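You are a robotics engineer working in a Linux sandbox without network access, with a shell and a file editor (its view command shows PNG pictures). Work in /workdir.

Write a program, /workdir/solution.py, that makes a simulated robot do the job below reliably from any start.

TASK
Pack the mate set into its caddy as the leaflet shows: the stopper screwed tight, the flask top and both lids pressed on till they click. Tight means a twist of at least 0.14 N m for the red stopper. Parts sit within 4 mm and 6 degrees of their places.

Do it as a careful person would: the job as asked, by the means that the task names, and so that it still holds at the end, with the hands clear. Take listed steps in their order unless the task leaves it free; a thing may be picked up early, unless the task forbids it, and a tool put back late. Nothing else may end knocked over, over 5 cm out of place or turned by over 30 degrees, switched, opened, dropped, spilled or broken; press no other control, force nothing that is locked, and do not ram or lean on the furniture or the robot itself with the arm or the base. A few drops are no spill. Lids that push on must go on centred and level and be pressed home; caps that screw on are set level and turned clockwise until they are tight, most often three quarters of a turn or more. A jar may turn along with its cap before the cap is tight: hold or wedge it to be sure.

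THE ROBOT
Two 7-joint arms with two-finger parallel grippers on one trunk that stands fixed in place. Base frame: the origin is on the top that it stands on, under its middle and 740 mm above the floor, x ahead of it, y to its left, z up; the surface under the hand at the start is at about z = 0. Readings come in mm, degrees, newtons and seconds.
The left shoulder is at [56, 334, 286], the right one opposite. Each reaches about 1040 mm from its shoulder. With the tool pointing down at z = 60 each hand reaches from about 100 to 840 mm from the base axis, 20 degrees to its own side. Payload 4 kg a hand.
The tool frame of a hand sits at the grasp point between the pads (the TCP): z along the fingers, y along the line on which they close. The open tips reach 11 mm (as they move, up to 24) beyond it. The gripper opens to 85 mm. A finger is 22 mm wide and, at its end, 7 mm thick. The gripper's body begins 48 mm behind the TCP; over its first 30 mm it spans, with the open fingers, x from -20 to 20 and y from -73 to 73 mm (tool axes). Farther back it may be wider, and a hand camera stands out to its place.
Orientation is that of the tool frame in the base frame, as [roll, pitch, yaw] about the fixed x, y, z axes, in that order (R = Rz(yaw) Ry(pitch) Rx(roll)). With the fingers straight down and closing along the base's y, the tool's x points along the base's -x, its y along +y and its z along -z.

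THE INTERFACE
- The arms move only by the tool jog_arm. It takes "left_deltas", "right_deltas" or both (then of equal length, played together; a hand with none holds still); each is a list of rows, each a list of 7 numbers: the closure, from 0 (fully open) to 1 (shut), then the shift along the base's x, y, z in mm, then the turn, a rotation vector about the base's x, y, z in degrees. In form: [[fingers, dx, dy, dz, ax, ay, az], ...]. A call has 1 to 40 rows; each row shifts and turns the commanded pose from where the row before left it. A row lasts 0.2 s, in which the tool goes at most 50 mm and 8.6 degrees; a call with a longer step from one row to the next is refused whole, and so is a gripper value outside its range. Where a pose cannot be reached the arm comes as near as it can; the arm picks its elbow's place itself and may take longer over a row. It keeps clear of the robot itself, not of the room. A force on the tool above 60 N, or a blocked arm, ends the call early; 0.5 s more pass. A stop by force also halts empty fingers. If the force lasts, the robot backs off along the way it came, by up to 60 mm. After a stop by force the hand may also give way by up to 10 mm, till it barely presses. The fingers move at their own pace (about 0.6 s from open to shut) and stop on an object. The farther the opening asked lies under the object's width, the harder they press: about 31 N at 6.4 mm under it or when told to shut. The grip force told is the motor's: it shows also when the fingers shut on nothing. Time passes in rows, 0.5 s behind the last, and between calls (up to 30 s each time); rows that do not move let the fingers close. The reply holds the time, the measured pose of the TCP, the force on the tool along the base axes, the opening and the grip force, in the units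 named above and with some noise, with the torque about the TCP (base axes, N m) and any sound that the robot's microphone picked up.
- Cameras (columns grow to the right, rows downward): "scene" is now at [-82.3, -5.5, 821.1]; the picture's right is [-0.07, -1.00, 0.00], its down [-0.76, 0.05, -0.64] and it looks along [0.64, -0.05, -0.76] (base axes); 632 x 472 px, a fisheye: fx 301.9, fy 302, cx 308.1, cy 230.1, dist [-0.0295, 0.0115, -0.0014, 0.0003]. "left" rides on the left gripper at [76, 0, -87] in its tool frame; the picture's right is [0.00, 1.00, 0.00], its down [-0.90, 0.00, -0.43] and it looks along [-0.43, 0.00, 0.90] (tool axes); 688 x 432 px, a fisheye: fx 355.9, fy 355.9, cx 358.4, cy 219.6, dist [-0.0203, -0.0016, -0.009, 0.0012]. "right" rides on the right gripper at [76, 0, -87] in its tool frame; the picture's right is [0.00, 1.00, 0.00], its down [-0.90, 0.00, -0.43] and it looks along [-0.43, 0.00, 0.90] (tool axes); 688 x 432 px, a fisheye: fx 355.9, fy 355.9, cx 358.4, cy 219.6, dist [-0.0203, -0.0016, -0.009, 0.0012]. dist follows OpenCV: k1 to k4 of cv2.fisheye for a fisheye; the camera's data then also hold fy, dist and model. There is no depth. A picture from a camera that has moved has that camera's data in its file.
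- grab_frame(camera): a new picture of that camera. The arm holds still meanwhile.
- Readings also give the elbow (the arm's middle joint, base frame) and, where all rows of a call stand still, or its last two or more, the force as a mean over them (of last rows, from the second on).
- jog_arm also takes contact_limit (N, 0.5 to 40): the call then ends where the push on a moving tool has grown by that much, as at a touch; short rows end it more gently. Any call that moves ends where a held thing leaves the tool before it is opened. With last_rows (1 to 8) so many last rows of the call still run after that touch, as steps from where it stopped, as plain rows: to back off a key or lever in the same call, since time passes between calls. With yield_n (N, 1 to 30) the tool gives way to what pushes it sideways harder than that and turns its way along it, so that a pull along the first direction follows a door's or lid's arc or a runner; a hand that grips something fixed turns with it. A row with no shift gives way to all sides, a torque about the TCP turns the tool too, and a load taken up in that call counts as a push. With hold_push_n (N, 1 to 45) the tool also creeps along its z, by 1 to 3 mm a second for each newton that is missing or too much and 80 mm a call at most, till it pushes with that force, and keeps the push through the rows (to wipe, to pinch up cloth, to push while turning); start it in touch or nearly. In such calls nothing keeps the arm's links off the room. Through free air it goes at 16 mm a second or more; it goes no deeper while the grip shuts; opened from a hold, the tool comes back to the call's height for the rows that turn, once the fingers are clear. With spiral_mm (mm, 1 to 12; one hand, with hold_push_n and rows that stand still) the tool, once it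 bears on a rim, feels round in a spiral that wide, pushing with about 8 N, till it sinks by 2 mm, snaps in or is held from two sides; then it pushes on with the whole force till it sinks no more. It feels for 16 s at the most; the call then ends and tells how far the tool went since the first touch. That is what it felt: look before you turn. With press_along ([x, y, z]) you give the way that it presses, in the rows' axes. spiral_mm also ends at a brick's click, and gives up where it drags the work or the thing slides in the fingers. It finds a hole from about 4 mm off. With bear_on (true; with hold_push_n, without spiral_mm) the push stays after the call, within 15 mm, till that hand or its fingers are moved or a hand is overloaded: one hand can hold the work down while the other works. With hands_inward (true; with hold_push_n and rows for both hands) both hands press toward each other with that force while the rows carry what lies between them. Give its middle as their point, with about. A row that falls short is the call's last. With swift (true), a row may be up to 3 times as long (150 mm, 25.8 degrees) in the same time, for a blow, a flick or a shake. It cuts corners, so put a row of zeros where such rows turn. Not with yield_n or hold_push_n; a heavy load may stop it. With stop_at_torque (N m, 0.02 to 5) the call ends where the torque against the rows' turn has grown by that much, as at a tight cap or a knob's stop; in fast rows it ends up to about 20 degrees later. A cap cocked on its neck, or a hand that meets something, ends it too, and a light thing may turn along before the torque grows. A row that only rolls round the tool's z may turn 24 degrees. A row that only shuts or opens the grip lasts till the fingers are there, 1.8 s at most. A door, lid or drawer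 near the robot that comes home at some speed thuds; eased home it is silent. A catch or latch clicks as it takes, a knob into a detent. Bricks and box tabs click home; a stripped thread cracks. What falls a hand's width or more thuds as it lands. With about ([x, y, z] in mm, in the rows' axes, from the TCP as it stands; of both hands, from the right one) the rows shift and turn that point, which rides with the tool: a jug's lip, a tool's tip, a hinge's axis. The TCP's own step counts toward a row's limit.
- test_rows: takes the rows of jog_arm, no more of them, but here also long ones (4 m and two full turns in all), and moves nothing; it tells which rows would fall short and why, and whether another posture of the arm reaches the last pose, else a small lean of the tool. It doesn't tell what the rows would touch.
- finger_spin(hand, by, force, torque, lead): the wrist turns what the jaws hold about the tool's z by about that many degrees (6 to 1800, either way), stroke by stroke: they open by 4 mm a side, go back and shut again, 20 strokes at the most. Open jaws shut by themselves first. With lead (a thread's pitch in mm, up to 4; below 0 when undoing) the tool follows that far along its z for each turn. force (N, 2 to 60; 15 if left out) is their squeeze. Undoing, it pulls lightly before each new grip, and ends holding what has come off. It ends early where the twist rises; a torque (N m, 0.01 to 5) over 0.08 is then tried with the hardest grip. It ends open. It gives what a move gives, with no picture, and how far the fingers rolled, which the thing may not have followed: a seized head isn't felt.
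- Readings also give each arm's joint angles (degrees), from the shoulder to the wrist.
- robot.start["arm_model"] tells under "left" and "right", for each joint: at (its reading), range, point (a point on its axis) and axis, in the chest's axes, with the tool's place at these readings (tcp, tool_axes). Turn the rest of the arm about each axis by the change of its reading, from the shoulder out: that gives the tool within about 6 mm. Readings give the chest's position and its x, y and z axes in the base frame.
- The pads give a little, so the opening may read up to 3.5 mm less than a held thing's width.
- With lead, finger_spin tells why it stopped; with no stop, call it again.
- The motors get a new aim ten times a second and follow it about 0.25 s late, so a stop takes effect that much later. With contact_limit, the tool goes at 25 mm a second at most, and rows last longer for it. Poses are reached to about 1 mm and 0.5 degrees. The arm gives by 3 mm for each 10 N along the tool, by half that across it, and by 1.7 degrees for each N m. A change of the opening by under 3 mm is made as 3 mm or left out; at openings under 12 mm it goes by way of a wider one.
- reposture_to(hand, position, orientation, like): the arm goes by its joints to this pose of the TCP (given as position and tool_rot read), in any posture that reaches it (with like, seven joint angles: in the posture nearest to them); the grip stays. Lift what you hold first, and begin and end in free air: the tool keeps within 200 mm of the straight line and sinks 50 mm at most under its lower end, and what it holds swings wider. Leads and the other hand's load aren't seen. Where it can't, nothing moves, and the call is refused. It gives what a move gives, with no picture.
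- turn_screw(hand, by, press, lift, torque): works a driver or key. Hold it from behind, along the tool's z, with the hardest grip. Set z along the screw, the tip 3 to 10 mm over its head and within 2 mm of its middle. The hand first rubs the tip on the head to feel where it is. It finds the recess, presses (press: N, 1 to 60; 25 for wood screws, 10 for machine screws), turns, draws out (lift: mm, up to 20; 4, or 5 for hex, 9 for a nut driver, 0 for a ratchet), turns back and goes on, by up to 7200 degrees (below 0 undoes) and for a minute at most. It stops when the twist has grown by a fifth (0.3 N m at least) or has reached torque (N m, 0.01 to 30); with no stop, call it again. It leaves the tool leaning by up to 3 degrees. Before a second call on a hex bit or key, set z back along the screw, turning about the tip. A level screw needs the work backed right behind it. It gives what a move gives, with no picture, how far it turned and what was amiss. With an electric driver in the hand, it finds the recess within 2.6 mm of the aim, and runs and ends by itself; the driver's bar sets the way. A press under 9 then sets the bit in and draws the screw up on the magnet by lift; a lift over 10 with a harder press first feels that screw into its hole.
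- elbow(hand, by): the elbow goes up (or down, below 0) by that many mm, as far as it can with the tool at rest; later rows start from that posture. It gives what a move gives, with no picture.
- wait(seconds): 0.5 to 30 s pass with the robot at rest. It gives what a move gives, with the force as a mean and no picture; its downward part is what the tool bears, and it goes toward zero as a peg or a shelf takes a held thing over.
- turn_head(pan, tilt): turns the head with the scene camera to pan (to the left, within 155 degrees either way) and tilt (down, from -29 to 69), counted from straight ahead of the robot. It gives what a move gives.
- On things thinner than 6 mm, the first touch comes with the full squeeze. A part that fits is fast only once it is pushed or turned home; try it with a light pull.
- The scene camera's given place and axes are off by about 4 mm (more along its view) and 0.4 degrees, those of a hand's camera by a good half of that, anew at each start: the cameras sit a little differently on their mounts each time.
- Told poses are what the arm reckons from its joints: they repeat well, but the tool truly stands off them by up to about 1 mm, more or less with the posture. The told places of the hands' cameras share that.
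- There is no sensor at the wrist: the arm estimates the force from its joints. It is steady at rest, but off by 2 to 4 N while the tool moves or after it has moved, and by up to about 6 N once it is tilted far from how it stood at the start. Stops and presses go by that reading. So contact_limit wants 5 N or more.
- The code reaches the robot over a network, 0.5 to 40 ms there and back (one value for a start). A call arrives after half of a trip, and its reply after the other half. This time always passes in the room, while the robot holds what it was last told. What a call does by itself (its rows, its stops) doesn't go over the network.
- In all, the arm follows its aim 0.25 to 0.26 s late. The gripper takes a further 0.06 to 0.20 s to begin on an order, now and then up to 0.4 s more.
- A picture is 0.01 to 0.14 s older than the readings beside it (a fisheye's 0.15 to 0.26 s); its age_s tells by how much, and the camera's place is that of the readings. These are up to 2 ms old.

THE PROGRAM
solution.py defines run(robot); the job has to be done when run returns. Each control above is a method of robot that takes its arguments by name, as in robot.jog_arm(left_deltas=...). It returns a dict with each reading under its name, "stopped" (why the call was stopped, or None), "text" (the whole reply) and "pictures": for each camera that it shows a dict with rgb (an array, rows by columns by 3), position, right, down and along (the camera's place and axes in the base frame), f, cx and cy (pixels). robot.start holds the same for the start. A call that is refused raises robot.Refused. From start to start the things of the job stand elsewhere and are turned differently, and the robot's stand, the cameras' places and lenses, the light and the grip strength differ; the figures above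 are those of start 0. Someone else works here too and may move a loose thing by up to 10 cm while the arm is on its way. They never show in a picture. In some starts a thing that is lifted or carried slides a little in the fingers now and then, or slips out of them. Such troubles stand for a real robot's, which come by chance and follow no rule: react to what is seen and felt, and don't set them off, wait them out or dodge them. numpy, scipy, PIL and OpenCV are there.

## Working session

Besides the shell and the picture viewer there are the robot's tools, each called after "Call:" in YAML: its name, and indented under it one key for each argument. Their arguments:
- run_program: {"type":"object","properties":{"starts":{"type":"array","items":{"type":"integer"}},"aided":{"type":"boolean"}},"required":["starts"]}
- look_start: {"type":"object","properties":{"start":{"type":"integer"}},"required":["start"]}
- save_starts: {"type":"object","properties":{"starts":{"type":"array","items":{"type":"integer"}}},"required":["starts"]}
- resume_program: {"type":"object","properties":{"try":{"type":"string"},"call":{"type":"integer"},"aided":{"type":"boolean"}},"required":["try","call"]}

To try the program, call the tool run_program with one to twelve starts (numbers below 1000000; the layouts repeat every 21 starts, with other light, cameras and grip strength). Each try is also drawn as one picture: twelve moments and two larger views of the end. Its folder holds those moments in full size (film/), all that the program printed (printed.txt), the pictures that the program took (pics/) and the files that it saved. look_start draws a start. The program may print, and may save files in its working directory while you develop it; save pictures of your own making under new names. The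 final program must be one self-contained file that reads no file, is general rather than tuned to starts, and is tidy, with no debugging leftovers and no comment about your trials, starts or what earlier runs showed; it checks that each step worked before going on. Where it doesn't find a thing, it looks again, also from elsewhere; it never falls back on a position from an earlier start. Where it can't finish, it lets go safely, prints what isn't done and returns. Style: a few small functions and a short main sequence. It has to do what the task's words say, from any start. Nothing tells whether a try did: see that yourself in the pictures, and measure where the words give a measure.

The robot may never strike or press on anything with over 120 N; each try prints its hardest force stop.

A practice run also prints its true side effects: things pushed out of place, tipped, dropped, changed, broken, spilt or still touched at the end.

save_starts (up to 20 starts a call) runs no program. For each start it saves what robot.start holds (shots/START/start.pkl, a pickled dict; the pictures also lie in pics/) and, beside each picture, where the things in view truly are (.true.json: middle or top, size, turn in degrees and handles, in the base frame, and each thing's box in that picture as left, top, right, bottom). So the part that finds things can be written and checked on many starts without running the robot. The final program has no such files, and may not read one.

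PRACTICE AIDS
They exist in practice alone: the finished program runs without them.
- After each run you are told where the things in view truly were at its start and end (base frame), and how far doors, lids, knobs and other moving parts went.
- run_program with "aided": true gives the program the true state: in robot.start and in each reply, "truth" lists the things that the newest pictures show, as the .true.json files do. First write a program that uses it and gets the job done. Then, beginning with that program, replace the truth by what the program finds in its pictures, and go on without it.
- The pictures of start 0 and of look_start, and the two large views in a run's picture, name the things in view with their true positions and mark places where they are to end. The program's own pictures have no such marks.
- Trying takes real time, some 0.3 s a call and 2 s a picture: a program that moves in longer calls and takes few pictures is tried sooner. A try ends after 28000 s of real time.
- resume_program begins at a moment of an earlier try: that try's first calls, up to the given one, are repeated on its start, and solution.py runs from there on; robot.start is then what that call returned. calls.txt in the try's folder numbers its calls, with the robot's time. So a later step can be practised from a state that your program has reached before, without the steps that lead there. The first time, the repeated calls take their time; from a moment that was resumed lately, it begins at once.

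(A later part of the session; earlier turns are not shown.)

```bash
cd /workdir; ls; wc -l src/*
```

```text
__pycache__
bench.py
build.sh
data
devwrap.py
ds.py
ed.py
ev.sh
ev2.sh
fake.py
keep
keep.sh
lg.sh
lib.py
mont.py
old
par.sh
pics
runs
shots
sim.py
solution.py
src
start0
t_a.py
t_b.py
t_col.py
t_dbg.py
t_far.py
t_fit.py
t_grip0.py
t_grip1.py
t_grip2.py
t_id.py
t_mkworld.py
t_opt.py
t_plan.py
t_r2.py
t_route.py
t_show.py
t_slide.py
t_straw.py
t_straw2.py
t_surv.py
t_tab.py
t_wb.py
truthtab.py
v
  100 src/a_geom.py
   90 src/b_arm.py
  251 src/d_parts.py
  164 src/e_vision.py
  124 src/f_search.py
  249 src/g_motion.py
  239 src/h_cell.py
  132 src/i_plan.py
  333 src/j_steps.py
 1682 total
```

```bash
cd /workdir; cat src/a_geom.py src/b_arm.py src/d_parts.py
```

```text
from collections import Counter, namedtuple
from contextlib import suppress
from functools import cached_property
from itertools import product

import cv2
import numpy as np
from scipy.sparse.csgraph import dijkstra
from scipy.spatial import cKDTree
from scipy.spatial.transform import Rotation

UP = np.array([0.0, 0.0, 1.0])


# ---------------------------------------------------------------- geometry (mm, degrees, 4 x 4 poses)

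def norm(v):
    return np.linalg.norm(v, axis=-1)


def unit(v):
    return v / np.maximum(norm(v), 1e-9)[..., None]


def angle(a, b):
    return np.degrees(np.arccos(np.clip((unit(a) * unit(b)).sum(-1), -1, 1)))


def pose(position=(0, 0, 0), axes=np.eye(3)):
    position = np.asarray(position, float)
    out = np.zeros(np.broadcast_shapes(position.shape[:-1], axes.shape[:-2]) + (4, 4))
    out[..., :3, :3], out[..., :3, 3], out[..., 3, 3] = axes, position, 1
    return out


def turn(axis, degrees):
    """Poses that turn about the x, y or z axis (0, 1, 2)."""
    a, i, j = np.radians(degrees), (axis + 1) % 3, (axis + 2) % 3
    out = np.zeros(np.shape(a) + (4, 4)) + np.eye(4)
    out[..., i, i] = out[..., j, j] = np.cos(a)
    out[..., j, i], out[..., i, j] = np.sin(a), -np.sin(a)
    return out


def upright(position, axis=UP):
    """The pose at a position whose z lies along an axis, by the shortest turn."""
    axis = unit(np.asarray(axis, float))
    heading = np.degrees(np.arctan2(axis[..., 1], axis[..., 0]))
    return pose(position) @ turn(2, heading) @ turn(1, angle(axis, UP)) @ turn(2, -heading)


def apply(poses, points):
    return np.asarray(points, float) @ np.swapaxes(poses[..., :3, :3], -1, -2) + poses[..., None, :3, 3]


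def shifted(poses, by):
    return pose(by) @ poses


def step_between(a, b):
    """The shift and the rotation vector that lead from one pose to another."""
    return np.r_[b[:3, 3] - a[:3, 3], Rotation.from_matrix(b[:3, :3] @ a[:3, :3].T).as_rotvec(degrees=True)]


def grid(*ranges):
    return [a.ravel() for a in np.meshgrid(*ranges, indexing="ij")]


class Solid:
    """A box (three half sizes) or a cylinder (radius, half height) around a pose."""

    def __init__(self, place, half, margin=0.0):
        self.place, self.half, self.margin = place, np.array(half, float), margin

    def distance(self, points):
        local = np.abs((points - self.place[:3, 3]) @ self.place[:3, :3])
        sides = [local[..., 0], local[..., 1]] if len(self.half) == 3 else [np.hypot(local[..., 0], local[..., 1])]
        gaps = [side - half for side, half in zip(sides + [local[..., 2]], self.half)]
        outside = np.sqrt(sum(np.maximum(gap, 0) ** 2 for gap in gaps))
        return outside + np.minimum(np.maximum.reduce(gaps), 0) - self.margin


def rod(a, b, radius, margin=0.0):
    a, b = np.asarray(a, float), np.asarray(b, float)
    return Solid(upright((a + b) / 2, b - a), (radius, norm(b - a) / 2), margin)


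def clearance(centres, radii, solids, table=0.0):
    """The least gap between each set of balls and the solids or the table; exact up to 60 mm."""
    flat = centres.reshape(-1, 3)
    gaps, squares, widest = flat[:, 2] - table, (flat * flat).sum(1), np.max(radii)
    for solid in solids:
        middle = solid.place[:3, 3]
        near = squares - flat @ (2 * middle) < (norm(solid.half) + solid.margin + widest + 60) ** 2 - middle @ middle
        gaps[near] = np.minimum(gaps[near], solid.distance(flat[near]))
    return (gaps.reshape(centres.shape[:-1]) - radii).min(-1)


def shortfall(have, want):
    return np.maximum(0, want - have)


# ---------------------------------------------------------------- the arm's shape and reach

OPEN = 85.0
CAMERA = pose((76, 0, -87), np.array([[0, 1, 0], [-0.9026, 0, -0.4305], [-0.4305, 0, 0.9026]]).T)
TWISTS = np.array([0.0, -25, 25, -50, 50, -80, 80])


def tip_reach(width):
    """How far the finger tips stand beyond the TCP at an opening."""
    return np.sqrt(57.15 ** 2 - (width / 2 - 5) ** 2) - 32.1


def hand_balls(width):
    """Balls (x, y, z, radius in the tool frame) that fill the gripper and its camera."""
    y, z = width / 2, tip_reach(width)
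    knuckle = np.array([55 + 8 * min(1, width / 40), -63 - width * 0.28])
    half = [(x, y + 3.5, z - back, 3.5) for x in (-8, 0, 8) for back in (3, 10, 18, 26, 34)]
    half += [(x, y + 8, z - back, 5) for x in (-3, 3) for back in (11, 20, 30)]
    half += [(x, y + out, z - back, 8) for x in (-7, 7) for out, back in ((8, 44), (23, 50))]
    half += [(x, *(knuckle * t + (1 - t) * np.array([y + 24, z - 50])), 9) for x in (-6, 6) for t in (0.35, 0.7, 1)]
    half += [(x, 8 + y / 2, -60, 11) for x in (-9, 9)] + [(0, 24, -82, 21), (0, 45, -82, 14)]
    half += [(-44, 9, -94, 15), (-44, 9, -112, 15), (80, 8, -100, 19), (62, 30, -152, 20)]
    middle = [(x, 0, -60, 12) for x in (-8, 8)] + [(0, 0, -118, 38), (0, 0, -145, 42), (50, 0, -113, 12), (62, 0, -152, 20)]
    return np.array(half + [(x, -y, z, r) for x, y, z, r in half] + middle)


def wrap(degrees):
    return (degrees + 180) % 360 - 180


class Linkage:
    """An arm whose joints, when all read zero, turn about z, y, z, y, z, y and z."""

    def __init__(self, start, side):
        model, chest = start["arm_model"][side], pose(start["chest position"], np.array(start["chest axes"]).T)
        self.low, self.high = np.array(model["range"]).T
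        points, axes, back = [], [], chest
        for point, axis, reading in zip(model["point"], unit(np.array(model["axis"])), model["at"]):
            points.append(apply(back, [point])[0])
            axes.append(back[:3, :3] @ axis)
            undo = Rotation.from_rotvec(-reading * axis, degrees=True).as_matrix()
            back = back @ pose(point, undo) @ pose(-np.array(point))
        tool = back @ pose(model["tcp"], np.array(model["tool_axes"]).T)
        self.signs = np.sign(np.sum(axes, 1))
        self.shoulder = np.r_[points[0][:2], points[1][2]]
        self.links = np.diff([self.shoulder, points[2], points[3], points[5]], axis=0)
        self.tool = pose(tool[:3, 3] - points[5], np.round(tool[:3, :3]))

    def frames(self, joints):
        """The elbow's and the wrist's place and the tool's pose."""
        a = np.moveaxis(joints * self.signs, -1, 0)
        upper = pose(self.shoulder) @ turn(2, a[0]) @ turn(1, a[1]) @ pose(self.links[0]) @ turn(2, a[2])
        elbow = upper @ pose(self.links[1])
        wrist = elbow @ turn(1, a[3]) @ pose(self.links[2])
        return elbow[..., :3, 3], wrist[..., :3, 3], wrist @ turn(2, a[4]) @ turn(1, a[5]) @ turn(2, a[6]) @ self.tool

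    def solve(self, tools, twist):
        """Joint angles for tool poses, given joint 3 and with joint 6 above zero; NaN where there are none."""
        hand = tools @ np.linalg.inv(self.tool)
        goal, (first, second, third) = hand[..., :3, 3] - self.shoulder, self.links
        roll = turn(2, twist * self.signs[2])
        upper = first @ roll[..., :3, :3] + second
        with np.errstate(invalid="ignore"):
            span = (norm(goal) ** 2 - norm(upper) ** 2 - third @ third) / 2 - upper[..., 1] * third[1]
            a4 = np.degrees(np.arctan2(upper[..., 0], upper[..., 2])
                            + np.arccos(span / third[2] / norm(upper[..., ::2])))
            arm = pose(first) @ roll @ pose(second) @ turn(1, a4) @ pose(third)
            tip = arm[..., :3, 3]
            a2 = np.degrees(np.arctan2(-tip[..., 0], tip[..., 2]) + np.arccos(goal[..., 2] / norm(tip[..., ::2])))
        arm = turn(1, a2) @ arm
        a1 = np.degrees(np.arctan2(goal[..., 1], goal[..., 0]) - np.arctan2(arm[..., 1, 3], arm[..., 0, 3]))
        rest = np.swapaxes((turn(2, a1) @ arm)[..., :3, :3], -1, -2) @ hand[..., :3, :3]
        a5 = np.degrees(np.arctan2(rest[..., 1, 2], rest[..., 0, 2]))
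        a6 = np.degrees(np.arccos(np.clip(rest[..., 2, 2], -1, 1)))
        a7 = np.degrees(np.arctan2(rest[..., 2, 1], -rest[..., 2, 0]))
        return wrap(np.stack(np.broadcast_arrays(a1, a2, twist * self.signs[2], a4, a5, a6, a7), -1) * self.signs)

    def slack(self, joints):
        """Degrees left to the nearest joint limit; below zero where a posture can't be had."""
        return np.nan_to_num(np.minimum(joints - self.low, self.high - joints).min(-1), nan=-1.0)

    def limb_balls(self, joints):
        elbow, wrist, tool = self.frames(joints)
        flange = tool[..., :3, 3] - 185 * tool[..., :3, 2]
        spans = [(self.shoulder, elbow, 8), (elbow, wrist, 7), (wrist, flange, 4)]
        centres = [a + (b - a) * step / n for a, b, n in spans for step in range(1, n + 1)]
        radii = np.array([54] * 6 + [62, 68, 58] + [48] * 4 + [50, 56, 52, 46, 44, 44], float)
        return np.stack(centres, -2), radii, tool


# ---------------------------------------------------------------- the things

PAINTS = {  # hue and saturation, each from and to
    "red": (-20, 11, 0.42, 1), "brown": (13, 27, 0.42, 0.85), "orange": (23, 34, 0.57, 1), "gold": (34, 47, 0.56, 1),
    "green": (64, 135, 0.39, 1), "blue": (170, 235, 0.17, 1), "table": (62, 130, 0.12, 0.3),
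    "white": (-60, 55, 0, 0.22), "steel": (-60, 55, 0, 0.33)}
TABLE_COLOUR = np.array([0.935, 1, 0.79])
BOARD = 8.0


def layer(paint):
    """The number of a paint's layer in a view's maps."""
    return 8 + list(PAINTS).index(paint)


def circle(radius, spacing=2.5):
    """Points on a circle round the z axis, and their tangents."""
    a = np.linspace(0, 2 * np.pi, max(8, int(2 * np.pi * radius / spacing)), endpoint=False)
    return radius * np.c_[np.cos(a), np.sin(a), 0 * a], np.c_[-np.sin(a), np.cos(a), 0 * a]


def polyline(corners, spacing):
    """Points along a line through corners, and their tangents."""
    corners = np.array(corners, float)
    sides = [np.linspace(a, b, int(norm(b - a) / spacing))[1:-1] for a, b in zip(corners, corners[1:])]
    return np.vstack(sides), unit(np.vstack([np.gradient(side, axis=0) for side in sides]))


def joined(pieces):
    return tuple(np.concatenate(column) for column in zip(*pieces))


def evenly(count, *columns):
    """So many rows of the columns, spread evenly."""
    return [column[np.linspace(0, len(column) - 1, count).round().astype(int)] for column in columns]


class Thing:
    """Something on the table. Its key is a point within its main paint; a plain one shows no other paint."""

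    place, lost, missed, packed, plain, guesses = None, False, (), False, False, 5000

    @property
    def middle(self):
        return apply(self.place, [UP * self.height / 2])[0]

    def stances(self):
        """The ways in which it may rest, by the height of its key."""
        return [turn(2, np.arange(0, 360, 10))]

    def patterns(self, eyes):
        """For each eye: a turn that faces it, edge points, their tangents, painted spots, their paints,
        and spots beside it."""
        paints = np.full(len(self.spots), layer(self.paint))
        return np.eye(4), *(column[None] for column in (*evenly(150, *self.outline(None)), self.spots, paints, self.beside))

    def likelihood(self, places, under):
        """How likely it is to rest in each of these places (0 to 1), with things up to so high under it."""
        return 1.0

    def hull(self):
        return apply(self.place, self.outline(None)[0])


class Caddy(Thing):
    HALF = np.array([148.0, 55.0, 23.0])
    POCKETS = {"flask": (-108, 8, 29.9), "green tin": (-36, 12, 26.9), "white tin": (30, 16, 22.8),
               "gourd": (102, 6, 34.2), "straw": (-2, -38, 6.8), "brush": (58, -38, 5.3)}
    name, paint, height, radius, key, plain = "caddy", "brown", 46.0, 55.0, UP * 46, True
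    spots = np.stack(grid(np.linspace(-140, 140, 9), (-47, 0, 47), [46.0]), -1)
    beside = np.stack(grid((-175, 175), (-40, 0, 40), [23.0]), -1)

    def solids(self):
        return [Solid(self.place @ pose(UP * self.HALF[2]), self.HALF)]

    def hull(self):
        return np.r_[super().hull(), super().hull() * (1, 1, 0)]

    def outline(self, eye):
        pieces = [polyline(self.HALF * [(-1, -1, 0), (1, -1, 0), (1, 1, 0), (-1, 1, 0), (-1, -1, 0)], 4)]
        pieces += [(circle(r)[0] + (x, y, 0), circle(r)[1]) for x, y, r in self.POCKETS.values()]
        points, tangents = joined(pieces)
        return points + UP * self.height, tangents


class Cloth(Thing):
    """A heap of cloth, known by the cells of the floor plan that it covers low down and high up."""

    name, paint, plain = "cloth", "blue", True

    def __init__(self, low=(), high=()):
        self.low, self.boxes, self.place = low, [], pose() if len(low) > 100 else None
        for cells, top, fringe in ((low, 45, 8), (high, 115, 28)):
            if len(cells) > 100:
                middle, size, heading = cv2.minAreaRect(np.float32(cells[:, :2]))
                self.boxes.append(Solid(pose((*middle, 0)) @ turn(2, heading), (*(np.array(size) / 2 - fringe), top)))

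    def solids(self):
        return self.boxes

    def hull(self):
        return np.r_[self.low, self.low + UP * 40]


class Leaflet(Thing):
    """A board that leans back over its foot plate."""

    FACE = pose((0, -20, 132)) @ turn(0, 60)
    name, paint, height, radius, key, guesses = "leaflet", "white", 265.0, 100.0, np.array([0, 15.0, 195]), 16000
    spots = np.r_[apply(FACE, np.stack(grid(np.linspace(-200, 200, 7), (-40, 20, 80, 140), [0.0]), -1)),
                  np.stack(grid(np.linspace(-195, 195, 5), [80], [2.0]), -1)]
    beside = np.stack(grid((-170, -60, 60, 170), [-125], [0.0]), -1)

    def solids(self):
        return [Solid(self.place @ self.FACE, (210, 153, 3), 3), Solid(self.place, (210, 96, 4), 3),
                Solid(self.place @ pose((0, 30, 50)), (135, 60, 50)), Solid(self.place @ pose((0, 40, 110)), (135, 35, 60))]

    def outline(self, eye):
        foot, top, back = ([(x, y, z) for x in (-210, 210)] for y, z in ((-96, 2), (56, 264), (96, 2)))
        return polyline([foot[0], foot[1], top[1], top[0], foot[0], back[0], back[1], foot[1]], 6)


class Part(Thing):
    """A round part, all told as (radius, height) from its foot: its profile, the circles that show on it and
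    circles on which its paints lie, the main paint first. Its bands are the heights between which it may be held."""

    def __init__(self, name, key, bands, profile, rings, coats):
        self.name, self.key, self.bands, self.profile = name, UP * key, bands, np.array(profile, float)
        self.radius, self.height = self.profile.max(0)
        self.rings, self.coats, self.paint, self.thin = rings, coats, next(iter(coats)), self.radius < 10
        eyes = apply(pose(UP * self.height / 2) @ turn(1, np.arange(5, 180, 10)), [UP * 400])[:, 0]
        self.templates = [np.array(column) for column in zip(*(
            evenly(48, *self.outline(eye)) + evenly(12, *self.painted(eye)) + evenly(10, self.around(eye)) for eye in eyes))]

    def radius_at(self, z):
        return np.interp(z, self.profile[:, 1], self.profile[:, 0], left=0, right=0)

    def solids(self, place=None):
        place = self.place if place is None else place
        radii, heights = self.profile.T
        wide = radii > 0.86 * self.radius
        spans = [(self.radius, heights[wide].min(), heights[wide].max()), (radii[~wide].max(initial=0), 0, self.height)]
        return [Solid(place @ pose(UP * (low + high) / 2), (r, (high - low) / 2)) for r, low, high in spans if r]

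    def balls(self, place):
        heights = np.linspace(2, self.height - 2, 2 + int(self.height / 16))
        rims = [circle(max(r - 2, 0.1), 12)[0] + UP * z for z, r in zip(heights, self.radius_at(heights))]
        return np.c_[apply(place, np.vstack(rims)), np.full(sum(map(len, rims)), 2.0)]

    def gap(self, points):
        """How far points in its own frame lie outside it."""
        corners = np.r_[[(0, 0)], self.profile, [(0, self.height)]]
        skin = np.vstack([np.linspace(a, b, 2 + int(norm(b - a))) for a, b in zip(corners, corners[1:])])
        flat = np.stack([norm(points[..., :2]), points[..., 2]], -1)
        return cKDTree(skin).query(flat)[0] * np.sign(flat[..., 0] - self.radius_at(flat[..., 1]) + 1e-6)

    def shows(self, points, eye):
        rays = points[:, None] + unit(eye - points)[:, None] * (1.5 * 1.3 ** np.arange(18))[:, None]
        return (norm(rays[..., :2]) >= self.radius_at(rays[..., 2]) - 0.3).all(1)

    def outline(self, eye):
        """The edge points that an eye sees, with their tangents; all in the part's own frame."""
        pieces = [(circle(r)[0] + UP * z, circle(r)[1]) for r, z in self.rings]
        radii, heights = self.profile.T
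        slopes = np.diff(radii) / np.diff(heights)
        grazed = np.arccos(np.clip((radii[:-1] + slopes * (eye[2] - heights[:-1])) / max(norm(eye[:2]), 1e-6), -1, 1))
        for k, a in enumerate(grazed):
            corner = np.array([*self.profile[k], a])
            spans = [(corner, np.array([*self.profile[k + 1], a]))] if 0 < a < np.pi and abs(slopes[k]) < 2 else []
            if k and tuple(self.profile[k]) not in self.rings and abs(slopes[k - 1:k + 1]).max() < 2:
                spans.append((corner, np.array([*self.profile[k], grazed[k - 1]])))
            for start, end in spans:
                count = int(round(norm((end - start) * (1, 1, radii[k])) / 2.2))
                r, z, off = (start + (end - start) * (np.arange(count)[:, None] + [[[0.5]], [[0.51]]]) / max(count, 1)).T
                for a in np.arctan2(eye[1], eye[0]) + np.array([off, -off]):
                    points = np.stack([r * np.cos(a), r * np.sin(a), z], -1)
                    pieces.append((points[:, 0], unit(points[:, 1] - points[:, 0])))
        points, tangents = joined(pieces)
        return points[self.shows(points, eye)], tangents[self.shows(points, eye)]

    def painted(self, eye):
        """The painted spots that face an eye, and their paints."""
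        rings = [(circle(r, 6)[0] + UP * z, paint) for paint, coat in self.coats.items() for r, z in coat]
        spots, paints = joined((ring, np.full(len(ring), layer(paint))) for ring, paint in rings)
        wall = norm(spots[:, :2]) > self.radius_at(spots[:, 2]) - 0.5
        rank = self.shows(spots, eye) * 1 + (~wall | (angle(spots * (1, 1, 0), eye) < 62))
        return spots[rank == rank.max()], paints[rank == rank.max()]

    def around(self, eye):
        """Spots that an eye sees just beside the main paint."""
        ring = circle(self.radius + 7, 3)[0] + self.key
        sights = ring[:, None] + unit(eye - ring)[:, None] * np.arange(-150, 150, 2)[:, None]
        return ring[np.min([solid.distance(sights) for solid in self.solids(np.eye(4))], (0, 2)) > 4]

    def patterns(self, eyes):
        bins = np.minimum(angle(eyes - UP * self.height / 2, UP) // 10, 17).astype(int)
        return turn(2, np.degrees(np.arctan2(eyes[:, 1], eyes[:, 0]))), *(column[bins] for column in self.templates)

    def hull(self):
        return self.balls(self.place)[:, :3]

    def lowest(self, places):
        slants = np.stack([-norm(places[..., :2, 2]), places[..., 2, 2]], -1)
        return places[..., 2, 3] + (slants @ self.profile.T).min(-1)

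    def likelihood(self, places, under):
        afloat = np.maximum(np.abs(self.lowest(places) - under / 2) - under / 2 - 1, 0)
        tilt = angle(places[..., :3, 2], UP)
        odds = np.interp(tilt, (4, 12), (1, 0.8)) if self.thin else np.interp(tilt, (22, 35, 60, 105, 120), (1, .9, 1, 1, .85))
        return odds / (1 + (afloat / 6) ** 2)

    def stances(self):
        headings = turn(2, np.arange(0, 360, 20 if self.height < 120 else 12))
        ways = [turn(1, [0]), headings @ turn(1, 144 if "lid" in self.name else 90)]
        ways += [turn(1, [180])] if self.name in ("stopper", "flask top") else []
        return [shifted(way, UP * (BOARD / 2 - self.lowest(way[0]))) for way in ways]


def make_parts():
    lids = [Part(f"{paint} lid", 12, [(14, 26.5), (0, 13.75)],
                 [(r, 0), (r, 13.75), (8, 13.85), (8, 26), (6.7, 28)], [(r, 0), (r, 13.75), (6.7, 28)],
                 {paint: [(r - 7, 13.9), (r, 7)], "brown": [(2, 28)]}) for paint, r in (("green", 27), ("white", 23))]
    return lids + [
        Part("flask", 75, [(40, 140)],
             [(27, 0), (29, 2), (29, 140), (25, 140.1), (25, 146.75), (19, 149), (19, 165)],
             [(27, 0), (29, 140), (25, 146.75), (19, 165), (14.75, 165)],
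             {"blue": [(29, z) for z in (12, 70, 128)], "white": [(19, 157)]}),
        Part("stopper", 21, [(13.6, 29)],
             [(12, 0), (14, 2), (14, 13.5), (17.7, 13.6), (17.7, 29)], [(12, 0), (17.7, 13.6), (17.7, 29)],
             {"red": [(17.7, 21), (11, 29)], "white": [(7, 0)]}),
        Part("flask top", 53, [(12, 49.5)],
             [(29, 0), (29, 49.75), (26, 53)], [(29, 0), (29, 49.75), (26, 53)],
             {"steel": [(29, 45), (19, 53), (8, 53)]}),
        Part("green tin", 45, [(30, 89.5)],
             [(25.25, 0), (26, 2.75), (26, 89.5), (23.5, 89.6), (23.5, 100)],
             [(25.25, 0), (26, 89.5), (23.5, 100)], {"green": [(26, z) for z in (12, 45, 78)]}),
        Part("white tin", 37, [(25, 74)],
             [(21, 0), (22, 2.5), (22, 74), (19.5, 74.1), (19.5, 85)], [(21, 0), (22, 74), (19, 85)],
             {"white": [(22, 12), (22, 38), (22, 64), (10, 85)]}),
        Part("gourd", 30, [(64, 78), (21, 35)],
             [(20, 0), (28.5, 8), (32, 17), (33.3, 28), (31.8, 40), (30, 52), (27, 64.25), (26.5, 78)],
             [(20, 0), (27, 64.25), (26.5, 78), (21.75, 78)], {"brown": [(32, 17), (31.8, 40), (30, 52)]}),
        Part("straw", 128, [(114, 133)],
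             [(6, 0), (6, 32.5), (3.5, 35.5), (3.5, 112), (5.7, 114), (5.7, 133), (3.5, 135), (3.5, 168)],
             [(6, 0), (5.7, 114), (5.7, 133), (3.5, 168)], {"gold": [(5.7, 118), (5.7, 129), (3.5, 145), (3.5, 160)]}),
        Part("brush", 130, [(114, 147)],
             [(4.5, 0), (4.5, 49.5), (1.5, 49.6), (1.5, 108), (5.75, 114), (5.75, 147.5), (4.5, 150)],
             [(4.5, 49.5), (4.5, 150)], {"orange": [(5.75, z) for z in (118, 130, 143)]}),
    ]
```

```bash
cd /workdir; cat src/e_vision.py src/f_search.py
```

```text
# ---------------------------------------------------------------- measuring by edges

def unblocked(local, balls):
    """Whether the sight from a camera to points passes some balls; all in the camera's frame."""
    balls = balls[balls[:, 2] > 0.3 * norm(balls[:, :3])]
    along = np.minimum(unit(local) @ balls[:, :3].T, norm(local)[..., None])
    return (norm(balls[:, :3]) ** 2 - along ** 2 > (balls[:, 3] + 2.5) ** 2).all(-1)


def softened(rgb):
    return cv2.GaussianBlur(cv2.cvtColor(rgb / np.float32(255), cv2.COLOR_RGB2Lab), (0, 0), 0.7)


class Balance:
    """Learns a camera's colour cast from the commonest colour on the table."""

    CASTS = np.stack(np.meshgrid(*[np.linspace(-0.3, 0.3, 61)] * 2, indexing="ij"), -1)
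    ODDS = np.exp(-(CASTS @ (1, -1) / 0.24) ** 2 - (CASTS @ (1, 1) / 0.12) ** 2)

    def __init__(self):
        self.counts = self.ODDS.copy()

    def gains(self, view, spots):
        """Takes in what a view shows at spots on the table, and gives the gains for red, green and blue."""
        spots = spots[view.sees(spots + UP * 3)]
        colours = view.sample(view.rgb, view.project(spots)) if len(spots) else np.zeros((0, 3))
        colours = colours[(colours.min(1) > 40) & (colours.max(1) < 250)] / TABLE_COLOUR
        self.counts += np.histogram2d(*np.log(colours[:, ::2] / colours[:, 1:2]).T, 61, [(-0.305, 0.305)] * 2)[0]
        red, blue = self.CASTS.reshape(-1, 2)[np.argmax(cv2.GaussianBlur(self.counts, (0, 0), 1.5) * self.ODDS)]
        return np.exp(np.float32([-red, 0, -blue]))


class View:
    """A fisheye picture, the poses of its camera and its hand, and the balls (x, y, z, radius) that block its sight."""

    def __init__(self, picture, place, balls, tool=None):
        self.place, self.tool, self.rgb, self.gains = place, tool, picture["rgb"], np.ones(3, np.float32)
        balls = np.c_[self.local(balls[:, :3]), balls[:, 3]]
        self.blockers = balls[balls[:, 2] > 0.3 * norm(balls[:, :3])]
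        self.focal, self.centre = np.array([picture["f"], picture["fy"]]), np.array([picture["cx"], picture["cy"]])
        self.bend = np.r_[picture["dist"][::-1], 1]
        self.grain = max(0.35, np.percentile(norm(np.diff(softened(self.rgb)[::3, 100:-100], axis=1)), 35))

    @cached_property
    def lab(self):
        return softened(self.rgb)

    def local(self, points):
        return (points - self.place[:3, 3]) @ self.place[:3, :3]

    def pixels(self, local):
        off = np.maximum(np.hypot(local[..., 0], local[..., 1]), 1e-6)
        theta = np.arctan2(off, local[..., 2])
        return self.centre + self.focal * local[..., :2] * (theta * np.polyval(self.bend, theta ** 2) / off)[..., None]

    def project(self, points):
        return self.pixels(self.local(points))

    def sees(self, points, solids=()):
        local = self.local(points)
        pixels, size = self.pixels(local), np.array(self.rgb.shape[1::-1])
        seen = (pixels > 4).all(-1) & (pixels < size - 5).all(-1) & (local[..., 2] > 0.56 * norm(local))
        rays = points[..., None, :] + unit(self.place[:3, 3] - points)[..., None, :] * np.arange(2.0, 300, 9)[:, None]
        return seen & unblocked(local, self.blockers) & (clearance(rays, 0, solids, table=-100) > 1.5)

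    @cached_property
    def maps(self):
        """Layers from 0 to 255: edges in eight directions, then each paint."""
        dx, dy = (cv2.Sobel(softened(self.rgb), -1, *way) / 4 for way in ((1, 0), (0, 1)))
        strong = np.maximum(np.sqrt((dx * dx + dy * dy).sum(-1)) / self.grain - 2, 0)
        normal = np.arctan2(2 * (dx * dy).sum(-1), (dx * dx - dy * dy).sum(-1))
        layers = []
        for a in np.arange(8, dtype=np.float32) * np.pi / 4:
            edge = cv2.dilate(strong / (strong + 10) * np.maximum(np.cos(normal - a), 0) ** 2, np.ones((3, 3)))
            layers.append(1.6 * cv2.GaussianBlur(edge, (0, 0), 1.2) - cv2.blur(edge, (21, 21)))
        colours = np.minimum(self.rgb * self.gains / self.gains.min() / 255, 1)
        hue, rich, _ = cv2.split(cv2.cvtColor(cv2.GaussianBlur(colours, (0, 0), 0.8), cv2.COLOR_RGB2HSV))
        for low, high, pale, deep in PAINTS.values():
            off_hue = np.radians(np.maximum(np.abs(wrap(hue - (low + high) / 2)) - (high - low) / 2, 0)) * rich
            layers.append(np.exp(-(off_hue ** 2 + (rich - np.clip(rich, pale, deep)) ** 2) / 0.045 ** 2))
            layers[-1][(pale == 0) & (self.rgb.max(-1) > 249) & (rich > 0.1)] *= 0.4
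        return np.array([np.uint8(255 * np.clip(layer, 0, 1)) for layer in layers])

    def mask(self, things):
        """Leaves the robot and these things out of a search."""
        self.free = np.zeros(self.rgb.shape[:2], np.uint8)
        cv2.circle(self.free, self.centre.astype(int).tolist(), int(self.focal[0] * 0.96), 1, -1)
        for *centre, radius in self.blockers:
            size = self.focal[0] * np.arcsin(min(1, (radius + 2.5) / norm(centre)))
            cv2.circle(self.free, self.pixels(np.array(centre)).astype(int).tolist(), int(size), 0, -1)
        for thing in things:
            local, cover = self.local(thing.hull()), np.zeros_like(self.free)
            if (local[:, 2] > 0).sum() > 2:
                cv2.fillConvexPoly(cover, cv2.convexHull(self.pixels(local[local[:, 2] > 0]).astype(np.int32)), 1)
            painted = not thing.plain or cv2.dilate(self.maps[layer(thing.paint)], np.ones((5, 5))) > 100
            self.free[(cover > 0) & painted] = 0
        self.free[[0, -1]] = self.free[:, [0, -1]] = 0

    def look_up(self, layers, pixels):
        """What the maps hold at pixels (0 to 1), and whether the sight is free there."""
        columns, rows = np.moveaxis(np.clip(pixels + 0.5, 0, np.array(self.free.shape[::-1]) - 1).astype(int), -1, 0)
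        free = self.free[rows, columns]
        return self.maps[layers, rows, columns] * free / 255, free

    def sample(self, image, pixels):
        flat = pixels.reshape(len(pixels), -1, 2).astype(np.float32)
        found = cv2.remap(image, flat, None, cv2.INTER_LINEAR, borderMode=cv2.BORDER_REPLICATE)
        return found.reshape(pixels.shape[:-1] + image.shape[2:])

    def edges_across(self, pixels, normals, reach):
        """The offsets along each normal at which there is an edge, and how sure each is (0 to 1)."""
        steps = np.arange(-reach - 1, reach + 1.1, 0.5)
        lines = pixels[:, None, None] + normals[:, None, None] * steps[:, None, None]
        lines = lines + (normals[:, ::-1] * (1, -1))[:, None, None] * np.array([-1.3, 0, 1.3])[:, None]
        colours = self.sample(self.lab, lines).mean(2)
        slope = norm(colours[:, 2:] - colours[:, :-2]) / self.grain
        before, at, after = slope[:, :-2], slope[:, 1:-1], slope[:, 2:]
        peak = (at >= before) & (at > after)
        offsets = steps[2:-2] + 0.25 * np.where(peak, (before - after) / np.minimum(before - 2 * at + after, -1e-6), 0)
        strong = np.maximum(at - 1.2, 0)
        return offsets, peak * strong / (strong + 2.5)


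def nudge(amounts):
    """The pose for a small shift (mm) and turn (degrees)."""
    return pose(amounts[..., :3]) @ turn(0, amounts[..., 3]) @ turn(1, amounts[..., 4]) @ turn(2, amounts[..., 5])


def fit(thing, place, views, give, solids=(), frame=None, mount_give=0.0):
    """Moves a thing's outline onto the edges in the views.

    give: how far it may shift and turn along the axes of frame (else the base's, at its middle);
    mount_give: the same for the camera. Gives the pose, the share of the outline that is met in the worst view,
    and the camera's correction.
    """
    frame = pose(apply(place, [UP * thing.height / 2])[0]) if frame is None else frame
    scale, inner = np.r_[give, np.zeros(6) + mount_give], np.linalg.inv(frame) @ place
    state, probes = np.zeros(12), np.r_[np.zeros((1, 12)), np.eye(12) * 0.01]
    widest = max(1.3 * max(give[:3]) * view.focal[0] / norm(view.local(frame[:3, 3])) for view in views)
    for blur in np.geomspace(np.clip(widest, 6, 20), 0.65, 14):
        amounts = (state + probes) * scale
        places, mounts = frame @ nudge(amounts[:, :6]) @ inner, nudge(amounts[:, 6:])
        rows, misses, weights, shares = [np.eye(12)], [-state], [np.ones(12)], []
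        for view in views:
            to_camera = np.linalg.inv(view.place @ mounts) @ places
            points, tangents = thing.outline(np.linalg.inv(to_camera[0])[:3, 3])
            seen = view.sees(apply(places[0], points), solids)
            if seen.sum() < 20:
                continue
            pixels = view.pixels(apply(to_camera, points[seen]))
            along = view.pixels(apply(to_camera[0], (points + tangents)[seen])) - pixels[0]
            normals, length = unit(along[:, ::-1] * (1, -1)), np.minimum(norm(along), 1.0)
            offsets, sure = view.edges_across(pixels[0], normals, int(2.5 * blur + 1))
            pull = sure * np.exp(-0.5 * (offsets / blur) ** 2)
            pick = np.arange(len(pull)), pull.argmax(1)
            rows.append(((pixels[1:] - pixels[0]) * normals).sum(-1).T / 0.01)
            misses.append(offsets[pick])
            weights.append(pull[pick] * length / (2 * blur) ** 2)
            shares.append(np.average(np.minimum(2 * pull[pick], 1), weights=length))
        rows, misses, weights = np.vstack(rows), np.concatenate(misses), np.concatenate(weights)
        state += np.linalg.solve(rows.T * weights @ rows, rows.T @ (weights * misses))
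    return frame @ nudge(state[:6] * scale[:6]) @ inner, min(shares, default=0.0), nudge(state[6:] * scale[6:])


# ---------------------------------------------------------------- searching

PITCH, TABLE = 6.0, (670, 400, 1)
FLOOR_PLAN = np.stack(np.meshgrid(np.arange(-240, 1200, PITCH), np.arange(-1100, 1100, PITCH), [0.0]), -1)[:, :, 0]


def paint_plan(paint, region, heights, views):
    """For each cell in a region of the floor plan, the share of the views that show a paint so high over it."""
    points, plan = (FLOOR_PLAN + np.multiply.outer(heights, UP))[region], np.zeros(region.shape)
    total, count = 0.0, 0.4
    for view in views:
        share, free = view.look_up(layer(paint), view.project(points))
        weight = free * np.minimum(1, 500 / norm(view.local(points))) ** 2
        total, count = total + share * weight, count + weight
    plan[region] = total / count
    return plan


def cells_at(points):
    """The columns and rows of the floor plan under points."""
    cells = np.round((points - FLOOR_PLAN[0, 0])[..., :2] / PITCH).astype(np.int32)
    return np.clip(cells, 0, np.array(FLOOR_PLAN.shape[1::-1]) - 1)


def relief(things):
    """For each cell of the floor plan, the top of what a part could rest on there."""
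    tops = np.full(FLOOR_PLAN.shape[:2], BOARD)
    hulls = [thing.hull() for thing in things if thing.plain or thing.packed]
    for hull in sorted(hulls, key=lambda hull: hull[:, 2].max()):
        cv2.fillConvexPoly(tops, cv2.convexHull(cells_at(hull)), hull[:, 2].max())
    return tops


def find_cloth(region, views):
    """The cloth is the one blue patch that is wider than the flask."""
    for view in views:
        view.mask([])
    plans = [paint_plan("blue", region, height, views) for height in (10, 65)]
    low, high = (np.uint8(plan > 0.55 * cv2.blur(plans[0], (13, 13)).max()) for plan in plans)
    core = cv2.morphologyEx(cv2.medianBlur(low, 3), cv2.MORPH_OPEN, cv2.getStructuringElement(cv2.MORPH_ELLIPSE, (13, 13)))
    near = cv2.dilate(core, np.ones((11, 11)))
    return Cloth(FLOOR_PLAN[(low & near) > 0], FLOOR_PLAN[(high & near) > 0])


def find_table(view):
    """The table's top as a box: the one of its size that covers most of its paint."""
    view.mask([])
    plan = paint_plan("table", np.ones(FLOOR_PLAN.shape[:2], bool), 0, [view])[::2, ::2] > 0.15
    offsets = np.stack(np.meshgrid(*[np.arange(-66, 67) * 2 * PITCH] * 2, [0]), -1)[:, :, 0]
    fits = []
    for heading in range(0, 180, 2):
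        shape = Solid(turn(2, heading), TABLE).distance(offsets) < 0
        cover = cv2.filter2D(plan * 1.0, -1, shape / shape.sum(), borderType=cv2.BORDER_CONSTANT)
        fits.append((cover.max(), heading, FLOOR_PLAN[::2, ::2].reshape(-1, 3)[cover.argmax()]))
    _, heading, middle = max(fits)
    return Solid(pose(middle) @ turn(2, heading), TABLE)


def evidence(thing, places, views):
    """How well edges and paints bear out a thing at each of the places (0 to 1)."""
    total, count = np.zeros((2, len(places))), np.full(len(places), 0.5)
    keys = apply(places, [thing.key])[:, 0]
    for view in views:
        seen = view.look_up(0, view.project(keys))[1] | (not isinstance(thing, Part)) > 0
        if not seen.any():
            continue
        to_camera = np.linalg.inv(view.place) @ places[seen]
        facing, points, tangents, spots, paints, beside = thing.patterns(np.linalg.inv(to_camera)[:, :3, 3])
        pixels, ahead, spots, beside = (view.pixels(apply(to_camera @ facing, some))
                                        for some in (points, points + tangents, spots, beside))
        normals = np.arctan2(ahead[..., 0] - pixels[..., 0], pixels[..., 1] - ahead[..., 1])
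        looks = [view.look_up(np.round(normals * 8 / np.pi).astype(int) % 8, pixels), view.look_up(paints, spots),
                 view.look_up(layer(thing.paint), beside)]
        inside, outside = (found.sum(1) / (free.sum(1) + 0.5) for found, free in looks[1:])
        met, free = (some.reshape(len(some), 6, -1).sum(2) for some in looks[0])
        edges = (np.sqrt(met * free).sum(1) / (free.sum(1) + 0.5)) ** 2
        weight = (looks[0][1].mean(1) * np.minimum(1, 500 / norm(view.local(keys[seen])))) ** 2
        total[:, seen] += weight * np.array([edges, inside - 0.7 * outside])
        count[seen] += weight
    edges, paint = total / count
    return np.sqrt((edges + 0.05) * np.maximum(paint + 0.3, 0.01) / 1.365)


def distinct(thing, places, scores, count, apart):
    """The best of the places, leaving out those that are like a better one."""
    ends = apply(places, [thing.key, (0, 0, 0), UP * thing.height, (100 * (not isinstance(thing, Part)), 0, 0)])
    left, kept = scores + 1e-6, []
    while len(kept) < count and left.max() > 0:
        kept.append(left.argmax())
        left[norm(ends - ends[kept[-1]]).max(1) < apart] = 0
    return places[kept], scores[kept]


def score(thing, places, views, tops):
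    """The evidence for places, weighed by how likely it is that the thing rests there."""
    columns, rows = cells_at(apply(places, [UP * thing.height / 2])[:, 0]).T
    found = np.concatenate([evidence(thing, some, views) for some in np.array_split(places, 1 + len(places) // 1500)])
    return found * thing.likelihood(places, cv2.dilate(tops, np.ones((9, 9)))[rows, columns])


def search(thing, views, region, known):
    """The likeliest places of a thing over a region of the floor plan, with their scores, the best first."""
    dice, guesses, tops = np.random.default_rng(0), [], relief(known if isinstance(thing, Part) else [])
    for view in views:
        view.mask(known)
    for stances in thing.stances():
        keys, stride = apply(stances, [thing.key])[:, 0], 1 + int(thing.radius / 40)
        plan = paint_plan(thing.paint, region, keys[0, 2] + tops - BOARD, views)
        plan = cv2.GaussianBlur(plan, (0, 0), thing.radius / PITCH / 2.5)[::stride, ::stride].ravel()
        cells = (FLOOR_PLAN + np.multiply.outer(tops - BOARD, UP))[::stride, ::stride].reshape(-1, 3)
        best = np.argsort(-plan)[:min(thing.guesses // len(stances), 1500, 1 + (plan > 0.35 * plan.max()).sum())]
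        guesses.append(shifted(stances, cells[best, None] - keys * (1, 1, 0)).reshape(-1, 4, 4))
    places = np.concatenate(guesses)
    places, scores = distinct(thing, places, score(thing, places, views, tops), 24, max(10, thing.radius / 2))
    stir = np.array([3, 3, 2.5, *[min(6, 400 / thing.height)] * 3] if isinstance(thing, Part) else [8, 8, 0, 0, 0, 3])
    for size in (1.5, 1.5, 1, 1, 0.7, 0.7, 0.5, 0.3):
        pivots = pose(apply(places, [thing.key]))
        tries = pivots @ nudge(dice.normal(0, size, (len(places), 14, 6)) * stir) @ np.linalg.inv(pivots) @ places[:, None]
        tries[:, 0] = places
        scores = score(thing, tries.reshape(-1, 4, 4), views, tops).reshape(len(places), -1)
        places, scores = tries[np.arange(len(places)), scores.argmax(1)], scores.max(1)
    return distinct(thing, places, scores, 4, max(25, thing.radius))
```

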